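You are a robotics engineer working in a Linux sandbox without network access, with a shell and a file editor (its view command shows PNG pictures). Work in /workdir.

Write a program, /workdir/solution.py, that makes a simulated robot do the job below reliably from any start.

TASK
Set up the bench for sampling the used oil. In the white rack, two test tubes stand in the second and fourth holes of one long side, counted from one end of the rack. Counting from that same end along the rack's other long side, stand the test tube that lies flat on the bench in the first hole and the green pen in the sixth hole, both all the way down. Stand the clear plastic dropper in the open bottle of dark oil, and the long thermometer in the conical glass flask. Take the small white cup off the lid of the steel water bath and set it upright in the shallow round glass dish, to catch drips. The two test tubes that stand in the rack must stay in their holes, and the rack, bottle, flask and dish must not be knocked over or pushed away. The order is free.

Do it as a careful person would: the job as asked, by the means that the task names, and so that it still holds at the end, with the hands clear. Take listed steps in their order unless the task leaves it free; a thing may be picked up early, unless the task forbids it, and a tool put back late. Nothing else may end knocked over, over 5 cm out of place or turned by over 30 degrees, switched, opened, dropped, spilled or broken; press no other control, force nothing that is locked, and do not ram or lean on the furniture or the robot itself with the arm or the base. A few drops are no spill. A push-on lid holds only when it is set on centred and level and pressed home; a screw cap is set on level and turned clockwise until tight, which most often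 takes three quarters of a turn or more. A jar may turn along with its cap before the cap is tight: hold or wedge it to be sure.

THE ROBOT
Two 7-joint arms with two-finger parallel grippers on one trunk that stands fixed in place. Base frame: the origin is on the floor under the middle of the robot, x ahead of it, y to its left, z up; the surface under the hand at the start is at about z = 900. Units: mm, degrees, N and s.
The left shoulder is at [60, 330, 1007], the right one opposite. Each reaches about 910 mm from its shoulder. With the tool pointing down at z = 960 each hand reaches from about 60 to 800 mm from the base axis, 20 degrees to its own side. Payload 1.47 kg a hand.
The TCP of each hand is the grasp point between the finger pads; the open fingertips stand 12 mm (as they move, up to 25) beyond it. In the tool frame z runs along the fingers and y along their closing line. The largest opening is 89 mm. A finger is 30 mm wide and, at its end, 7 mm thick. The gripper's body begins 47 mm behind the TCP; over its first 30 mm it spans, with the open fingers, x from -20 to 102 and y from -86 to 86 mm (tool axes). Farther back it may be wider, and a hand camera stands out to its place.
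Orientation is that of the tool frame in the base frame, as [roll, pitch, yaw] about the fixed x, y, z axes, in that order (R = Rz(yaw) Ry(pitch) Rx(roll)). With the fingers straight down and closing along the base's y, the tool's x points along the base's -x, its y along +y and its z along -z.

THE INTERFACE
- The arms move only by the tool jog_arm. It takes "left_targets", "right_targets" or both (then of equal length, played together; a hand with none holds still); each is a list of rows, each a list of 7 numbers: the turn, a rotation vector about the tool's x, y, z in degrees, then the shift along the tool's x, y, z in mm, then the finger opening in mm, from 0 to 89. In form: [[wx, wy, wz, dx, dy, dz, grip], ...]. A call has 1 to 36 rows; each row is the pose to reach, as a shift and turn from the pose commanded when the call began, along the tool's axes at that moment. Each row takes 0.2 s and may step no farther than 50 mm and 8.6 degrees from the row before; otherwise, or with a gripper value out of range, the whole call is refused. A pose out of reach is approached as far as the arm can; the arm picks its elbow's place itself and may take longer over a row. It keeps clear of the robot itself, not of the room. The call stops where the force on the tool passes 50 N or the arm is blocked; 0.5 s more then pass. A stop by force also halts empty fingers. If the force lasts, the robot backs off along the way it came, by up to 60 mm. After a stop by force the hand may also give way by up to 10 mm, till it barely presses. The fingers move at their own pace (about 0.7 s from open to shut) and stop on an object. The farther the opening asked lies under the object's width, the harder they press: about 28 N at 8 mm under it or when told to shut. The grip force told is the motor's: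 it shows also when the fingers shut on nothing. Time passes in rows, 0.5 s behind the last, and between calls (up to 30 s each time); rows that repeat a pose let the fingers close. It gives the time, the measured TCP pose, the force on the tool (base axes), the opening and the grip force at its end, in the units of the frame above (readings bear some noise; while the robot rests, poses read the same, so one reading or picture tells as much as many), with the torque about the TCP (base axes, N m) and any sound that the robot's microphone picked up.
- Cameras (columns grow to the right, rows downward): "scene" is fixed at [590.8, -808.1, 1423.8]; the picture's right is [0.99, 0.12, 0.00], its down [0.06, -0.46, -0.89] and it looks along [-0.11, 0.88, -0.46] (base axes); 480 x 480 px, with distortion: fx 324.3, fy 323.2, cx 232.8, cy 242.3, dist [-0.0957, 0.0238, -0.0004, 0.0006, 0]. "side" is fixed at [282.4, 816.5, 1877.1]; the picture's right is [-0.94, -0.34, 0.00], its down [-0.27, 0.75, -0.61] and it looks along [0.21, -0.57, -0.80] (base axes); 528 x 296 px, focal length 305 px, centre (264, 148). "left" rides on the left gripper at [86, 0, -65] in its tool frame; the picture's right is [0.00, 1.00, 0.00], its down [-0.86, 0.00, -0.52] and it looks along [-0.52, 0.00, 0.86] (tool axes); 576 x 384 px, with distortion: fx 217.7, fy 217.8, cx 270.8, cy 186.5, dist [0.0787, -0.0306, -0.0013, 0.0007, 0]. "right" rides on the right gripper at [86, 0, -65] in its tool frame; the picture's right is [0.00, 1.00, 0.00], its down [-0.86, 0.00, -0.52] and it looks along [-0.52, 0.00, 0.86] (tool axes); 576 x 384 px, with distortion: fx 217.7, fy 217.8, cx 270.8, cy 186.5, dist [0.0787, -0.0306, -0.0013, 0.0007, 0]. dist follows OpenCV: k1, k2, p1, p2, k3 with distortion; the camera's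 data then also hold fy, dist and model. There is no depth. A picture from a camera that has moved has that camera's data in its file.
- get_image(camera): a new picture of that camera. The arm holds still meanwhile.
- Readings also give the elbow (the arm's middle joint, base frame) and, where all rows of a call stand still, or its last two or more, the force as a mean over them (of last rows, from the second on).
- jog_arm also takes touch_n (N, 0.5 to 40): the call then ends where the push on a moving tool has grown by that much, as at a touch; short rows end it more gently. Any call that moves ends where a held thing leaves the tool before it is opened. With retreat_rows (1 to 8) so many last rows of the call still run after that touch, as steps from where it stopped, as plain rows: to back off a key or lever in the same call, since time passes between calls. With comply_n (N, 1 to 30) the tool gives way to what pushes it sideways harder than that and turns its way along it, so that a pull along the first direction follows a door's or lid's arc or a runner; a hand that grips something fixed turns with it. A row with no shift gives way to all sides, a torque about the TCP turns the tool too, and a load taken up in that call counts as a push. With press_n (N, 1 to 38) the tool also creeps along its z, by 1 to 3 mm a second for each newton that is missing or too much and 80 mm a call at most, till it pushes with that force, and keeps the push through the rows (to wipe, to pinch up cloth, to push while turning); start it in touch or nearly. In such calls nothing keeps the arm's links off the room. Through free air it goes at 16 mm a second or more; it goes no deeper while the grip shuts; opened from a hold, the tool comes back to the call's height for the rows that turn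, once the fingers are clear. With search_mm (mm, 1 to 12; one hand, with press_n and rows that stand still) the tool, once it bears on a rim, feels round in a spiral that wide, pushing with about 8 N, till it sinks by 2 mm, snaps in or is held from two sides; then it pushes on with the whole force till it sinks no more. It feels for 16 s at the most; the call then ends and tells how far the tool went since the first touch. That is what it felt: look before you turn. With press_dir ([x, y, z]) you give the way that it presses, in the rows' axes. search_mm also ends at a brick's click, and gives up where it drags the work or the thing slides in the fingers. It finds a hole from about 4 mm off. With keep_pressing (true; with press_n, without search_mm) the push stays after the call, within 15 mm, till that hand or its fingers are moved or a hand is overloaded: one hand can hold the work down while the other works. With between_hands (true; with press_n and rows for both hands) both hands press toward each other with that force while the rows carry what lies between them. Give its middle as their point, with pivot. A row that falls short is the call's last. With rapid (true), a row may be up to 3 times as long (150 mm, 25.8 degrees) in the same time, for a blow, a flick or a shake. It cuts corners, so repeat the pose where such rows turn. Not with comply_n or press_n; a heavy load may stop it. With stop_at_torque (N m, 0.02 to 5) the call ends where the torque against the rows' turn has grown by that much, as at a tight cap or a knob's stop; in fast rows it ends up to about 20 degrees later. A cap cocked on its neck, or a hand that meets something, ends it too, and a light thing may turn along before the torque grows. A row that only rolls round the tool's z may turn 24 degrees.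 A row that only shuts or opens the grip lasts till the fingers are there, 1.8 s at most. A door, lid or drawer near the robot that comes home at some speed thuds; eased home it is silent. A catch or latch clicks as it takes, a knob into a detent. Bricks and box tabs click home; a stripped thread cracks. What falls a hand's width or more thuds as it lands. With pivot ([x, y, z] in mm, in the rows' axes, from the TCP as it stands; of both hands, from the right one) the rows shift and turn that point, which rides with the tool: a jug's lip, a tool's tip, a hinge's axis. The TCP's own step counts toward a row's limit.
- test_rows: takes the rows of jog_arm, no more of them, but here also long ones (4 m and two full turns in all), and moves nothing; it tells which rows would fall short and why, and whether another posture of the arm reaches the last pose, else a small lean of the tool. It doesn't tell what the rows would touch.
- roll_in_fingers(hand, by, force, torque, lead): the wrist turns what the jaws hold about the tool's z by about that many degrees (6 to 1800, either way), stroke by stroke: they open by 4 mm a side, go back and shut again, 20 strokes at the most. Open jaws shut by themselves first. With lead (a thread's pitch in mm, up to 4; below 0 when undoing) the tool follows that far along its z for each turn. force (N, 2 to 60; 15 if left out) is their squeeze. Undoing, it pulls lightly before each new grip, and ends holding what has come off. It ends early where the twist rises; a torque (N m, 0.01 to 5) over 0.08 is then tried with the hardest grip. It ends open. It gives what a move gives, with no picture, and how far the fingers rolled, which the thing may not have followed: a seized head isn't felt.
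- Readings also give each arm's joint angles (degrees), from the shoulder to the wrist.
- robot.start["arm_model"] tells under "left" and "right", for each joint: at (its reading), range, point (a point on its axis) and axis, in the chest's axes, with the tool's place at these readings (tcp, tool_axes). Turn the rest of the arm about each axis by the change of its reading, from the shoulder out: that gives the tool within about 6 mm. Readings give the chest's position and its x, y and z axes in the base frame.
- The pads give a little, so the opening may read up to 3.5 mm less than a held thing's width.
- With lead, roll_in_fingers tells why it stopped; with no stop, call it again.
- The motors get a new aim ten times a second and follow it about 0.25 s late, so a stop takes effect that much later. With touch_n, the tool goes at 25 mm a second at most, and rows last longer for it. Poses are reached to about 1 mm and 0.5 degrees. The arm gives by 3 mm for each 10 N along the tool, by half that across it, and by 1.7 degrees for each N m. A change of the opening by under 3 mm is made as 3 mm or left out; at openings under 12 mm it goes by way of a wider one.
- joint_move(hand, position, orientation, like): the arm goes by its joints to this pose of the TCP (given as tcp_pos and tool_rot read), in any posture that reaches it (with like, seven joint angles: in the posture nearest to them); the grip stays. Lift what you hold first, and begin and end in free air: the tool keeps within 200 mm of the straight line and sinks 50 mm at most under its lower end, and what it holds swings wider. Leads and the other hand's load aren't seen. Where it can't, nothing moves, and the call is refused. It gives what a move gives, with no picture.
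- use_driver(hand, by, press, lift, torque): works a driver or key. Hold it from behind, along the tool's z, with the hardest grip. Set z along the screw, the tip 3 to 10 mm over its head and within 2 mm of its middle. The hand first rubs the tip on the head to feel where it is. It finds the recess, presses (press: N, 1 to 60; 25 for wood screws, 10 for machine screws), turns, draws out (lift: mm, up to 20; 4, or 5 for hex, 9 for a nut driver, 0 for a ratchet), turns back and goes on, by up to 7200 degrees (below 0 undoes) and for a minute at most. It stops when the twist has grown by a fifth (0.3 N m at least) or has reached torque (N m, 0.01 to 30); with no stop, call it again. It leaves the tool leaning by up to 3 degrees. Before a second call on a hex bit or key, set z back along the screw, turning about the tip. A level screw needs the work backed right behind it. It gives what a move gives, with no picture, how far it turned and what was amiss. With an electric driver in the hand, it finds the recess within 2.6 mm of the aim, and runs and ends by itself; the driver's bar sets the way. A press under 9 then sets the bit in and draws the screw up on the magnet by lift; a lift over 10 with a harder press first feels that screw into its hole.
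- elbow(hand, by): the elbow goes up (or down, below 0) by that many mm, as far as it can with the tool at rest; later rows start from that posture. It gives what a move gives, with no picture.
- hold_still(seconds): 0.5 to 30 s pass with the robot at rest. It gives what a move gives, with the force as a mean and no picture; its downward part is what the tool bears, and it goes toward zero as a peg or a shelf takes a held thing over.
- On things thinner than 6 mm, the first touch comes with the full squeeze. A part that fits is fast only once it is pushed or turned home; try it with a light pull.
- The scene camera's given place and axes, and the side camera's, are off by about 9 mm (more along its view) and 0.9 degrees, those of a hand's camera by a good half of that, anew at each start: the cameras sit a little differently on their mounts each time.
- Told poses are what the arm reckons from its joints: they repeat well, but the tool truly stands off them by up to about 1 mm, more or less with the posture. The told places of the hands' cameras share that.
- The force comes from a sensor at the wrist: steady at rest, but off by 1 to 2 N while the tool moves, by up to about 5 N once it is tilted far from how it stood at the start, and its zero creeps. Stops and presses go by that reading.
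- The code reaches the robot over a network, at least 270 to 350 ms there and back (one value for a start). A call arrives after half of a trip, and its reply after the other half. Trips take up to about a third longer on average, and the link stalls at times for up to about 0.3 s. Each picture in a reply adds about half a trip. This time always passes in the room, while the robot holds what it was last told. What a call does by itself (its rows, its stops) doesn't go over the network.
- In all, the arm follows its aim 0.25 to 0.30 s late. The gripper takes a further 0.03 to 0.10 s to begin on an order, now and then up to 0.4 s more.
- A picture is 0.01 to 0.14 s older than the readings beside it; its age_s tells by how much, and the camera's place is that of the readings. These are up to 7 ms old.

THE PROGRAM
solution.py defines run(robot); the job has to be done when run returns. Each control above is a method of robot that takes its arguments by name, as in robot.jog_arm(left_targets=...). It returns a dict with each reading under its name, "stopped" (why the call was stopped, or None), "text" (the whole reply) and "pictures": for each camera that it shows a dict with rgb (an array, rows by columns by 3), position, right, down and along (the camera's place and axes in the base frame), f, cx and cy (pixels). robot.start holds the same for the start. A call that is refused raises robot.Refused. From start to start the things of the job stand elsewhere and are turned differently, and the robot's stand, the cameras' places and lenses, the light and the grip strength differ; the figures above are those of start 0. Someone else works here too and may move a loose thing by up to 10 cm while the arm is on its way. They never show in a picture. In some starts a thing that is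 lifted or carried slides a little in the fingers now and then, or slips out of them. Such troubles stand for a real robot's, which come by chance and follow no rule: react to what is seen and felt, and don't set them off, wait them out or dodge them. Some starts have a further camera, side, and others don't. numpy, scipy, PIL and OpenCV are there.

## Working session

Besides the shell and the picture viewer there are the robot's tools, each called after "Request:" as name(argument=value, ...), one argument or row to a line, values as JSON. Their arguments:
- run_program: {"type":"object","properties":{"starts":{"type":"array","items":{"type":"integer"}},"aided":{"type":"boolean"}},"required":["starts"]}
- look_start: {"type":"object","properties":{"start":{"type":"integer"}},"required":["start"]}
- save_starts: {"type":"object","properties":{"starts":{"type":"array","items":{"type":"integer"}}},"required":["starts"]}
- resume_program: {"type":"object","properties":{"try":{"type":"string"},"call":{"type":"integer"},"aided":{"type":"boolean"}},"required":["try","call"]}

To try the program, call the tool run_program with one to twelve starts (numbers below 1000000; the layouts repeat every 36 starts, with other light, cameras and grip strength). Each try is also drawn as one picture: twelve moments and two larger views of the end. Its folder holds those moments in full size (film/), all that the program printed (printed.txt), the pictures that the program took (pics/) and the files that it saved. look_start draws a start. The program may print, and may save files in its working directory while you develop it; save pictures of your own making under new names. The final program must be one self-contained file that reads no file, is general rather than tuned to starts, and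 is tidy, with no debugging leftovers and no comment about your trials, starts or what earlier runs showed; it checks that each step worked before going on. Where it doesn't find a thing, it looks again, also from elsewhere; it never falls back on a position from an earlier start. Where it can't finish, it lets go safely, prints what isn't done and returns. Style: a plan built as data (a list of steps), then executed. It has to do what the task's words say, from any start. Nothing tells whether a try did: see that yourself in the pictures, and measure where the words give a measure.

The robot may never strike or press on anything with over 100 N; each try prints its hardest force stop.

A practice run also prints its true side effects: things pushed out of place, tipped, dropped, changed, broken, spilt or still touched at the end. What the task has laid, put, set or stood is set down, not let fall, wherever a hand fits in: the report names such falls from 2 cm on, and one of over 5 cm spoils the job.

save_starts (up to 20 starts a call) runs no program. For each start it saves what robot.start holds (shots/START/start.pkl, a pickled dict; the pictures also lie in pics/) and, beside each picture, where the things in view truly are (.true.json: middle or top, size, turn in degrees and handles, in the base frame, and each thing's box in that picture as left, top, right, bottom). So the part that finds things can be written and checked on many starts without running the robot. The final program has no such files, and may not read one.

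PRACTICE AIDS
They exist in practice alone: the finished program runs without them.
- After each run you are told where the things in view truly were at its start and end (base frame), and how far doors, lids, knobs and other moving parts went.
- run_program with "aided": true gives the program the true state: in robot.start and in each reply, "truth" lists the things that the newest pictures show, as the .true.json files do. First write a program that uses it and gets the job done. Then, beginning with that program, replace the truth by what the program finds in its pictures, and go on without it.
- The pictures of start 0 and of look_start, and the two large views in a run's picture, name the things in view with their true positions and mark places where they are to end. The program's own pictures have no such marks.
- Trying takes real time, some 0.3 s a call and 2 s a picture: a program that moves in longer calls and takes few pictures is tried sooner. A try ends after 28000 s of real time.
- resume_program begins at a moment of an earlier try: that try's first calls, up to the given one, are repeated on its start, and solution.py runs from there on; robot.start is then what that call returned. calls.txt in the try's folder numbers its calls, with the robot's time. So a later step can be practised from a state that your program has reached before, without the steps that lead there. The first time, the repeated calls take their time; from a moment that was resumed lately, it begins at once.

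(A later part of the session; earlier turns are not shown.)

View /workdir/dev/a.png

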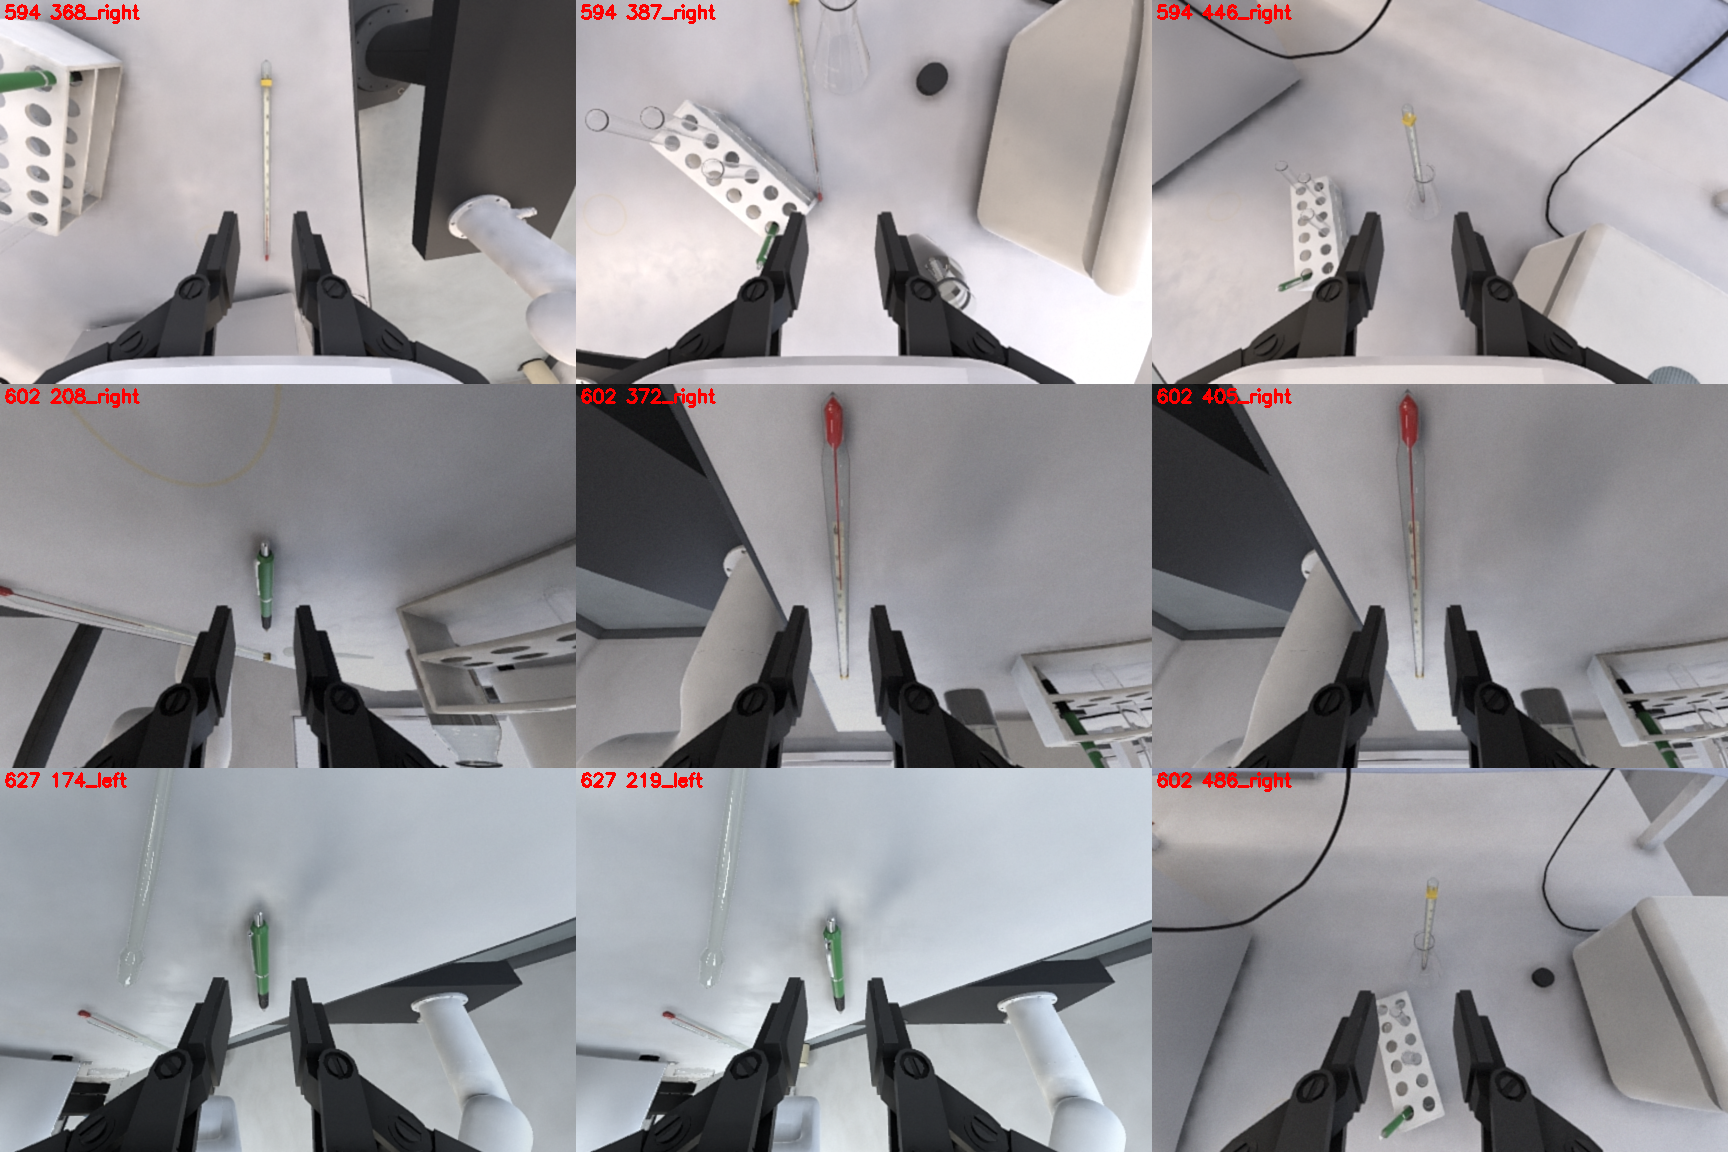

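```bash
cd /workdir; cmp solution.py runs/044_start593/solution.py && echo "same file as the last twelve tries"; python -m py_compile solution.py && echo compiles; grep -nE "note\(|DEV|open\(|pickle|truth|/workdir|import (os|sys)|print\(" solution.py; grep -nEi "#.*(trial|start [0-9]|earlier run|debug|todo)" solution.py; grep -n '"""' solution.py | grep -Ei "trial|start [0-9]|earlier run|debug"; tail -32 solution.py; rm -rf __pycache__
```

```text
same file as the last twelve tries
compiles
2510:        print(f'Not done: the {step.thing} in the {step.into} ({trouble}).')
                self.park(hand)


@dataclass(frozen=True)
class Step:
    action: str
    thing: str
    into: str


# The tall thermometer comes last, so that it is not in the way of the rest.
PLAN = [
    Step('stand', 'test tube', 'rack'),
    Step('stand', 'pen', 'rack'),
    Step('stand', 'dropper', 'bottle'),
    Step('set_upright', 'cup', 'dish'),
    Step('stand', 'thermometer', 'flask'),
]
TRIES = 3
ROUNDS = 2  # a step that has failed is taken up again after the others


def run(robot):
    worker = Worker(robot)
    with suppress(Exception):  # what is not found now is looked for again at its step
        worker.get_bearings()
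    open_steps = dict.fromkeys(PLAN)
    for _ in range(ROUNDS):
        open_steps = {step: trouble for step in open_steps if (trouble := worker.carry_out(step))}
    worker.withdraw()
    for step, trouble in open_steps.items():
        print(f'Not done: the {step.thing} in the {step.into} ({trouble}).')
```

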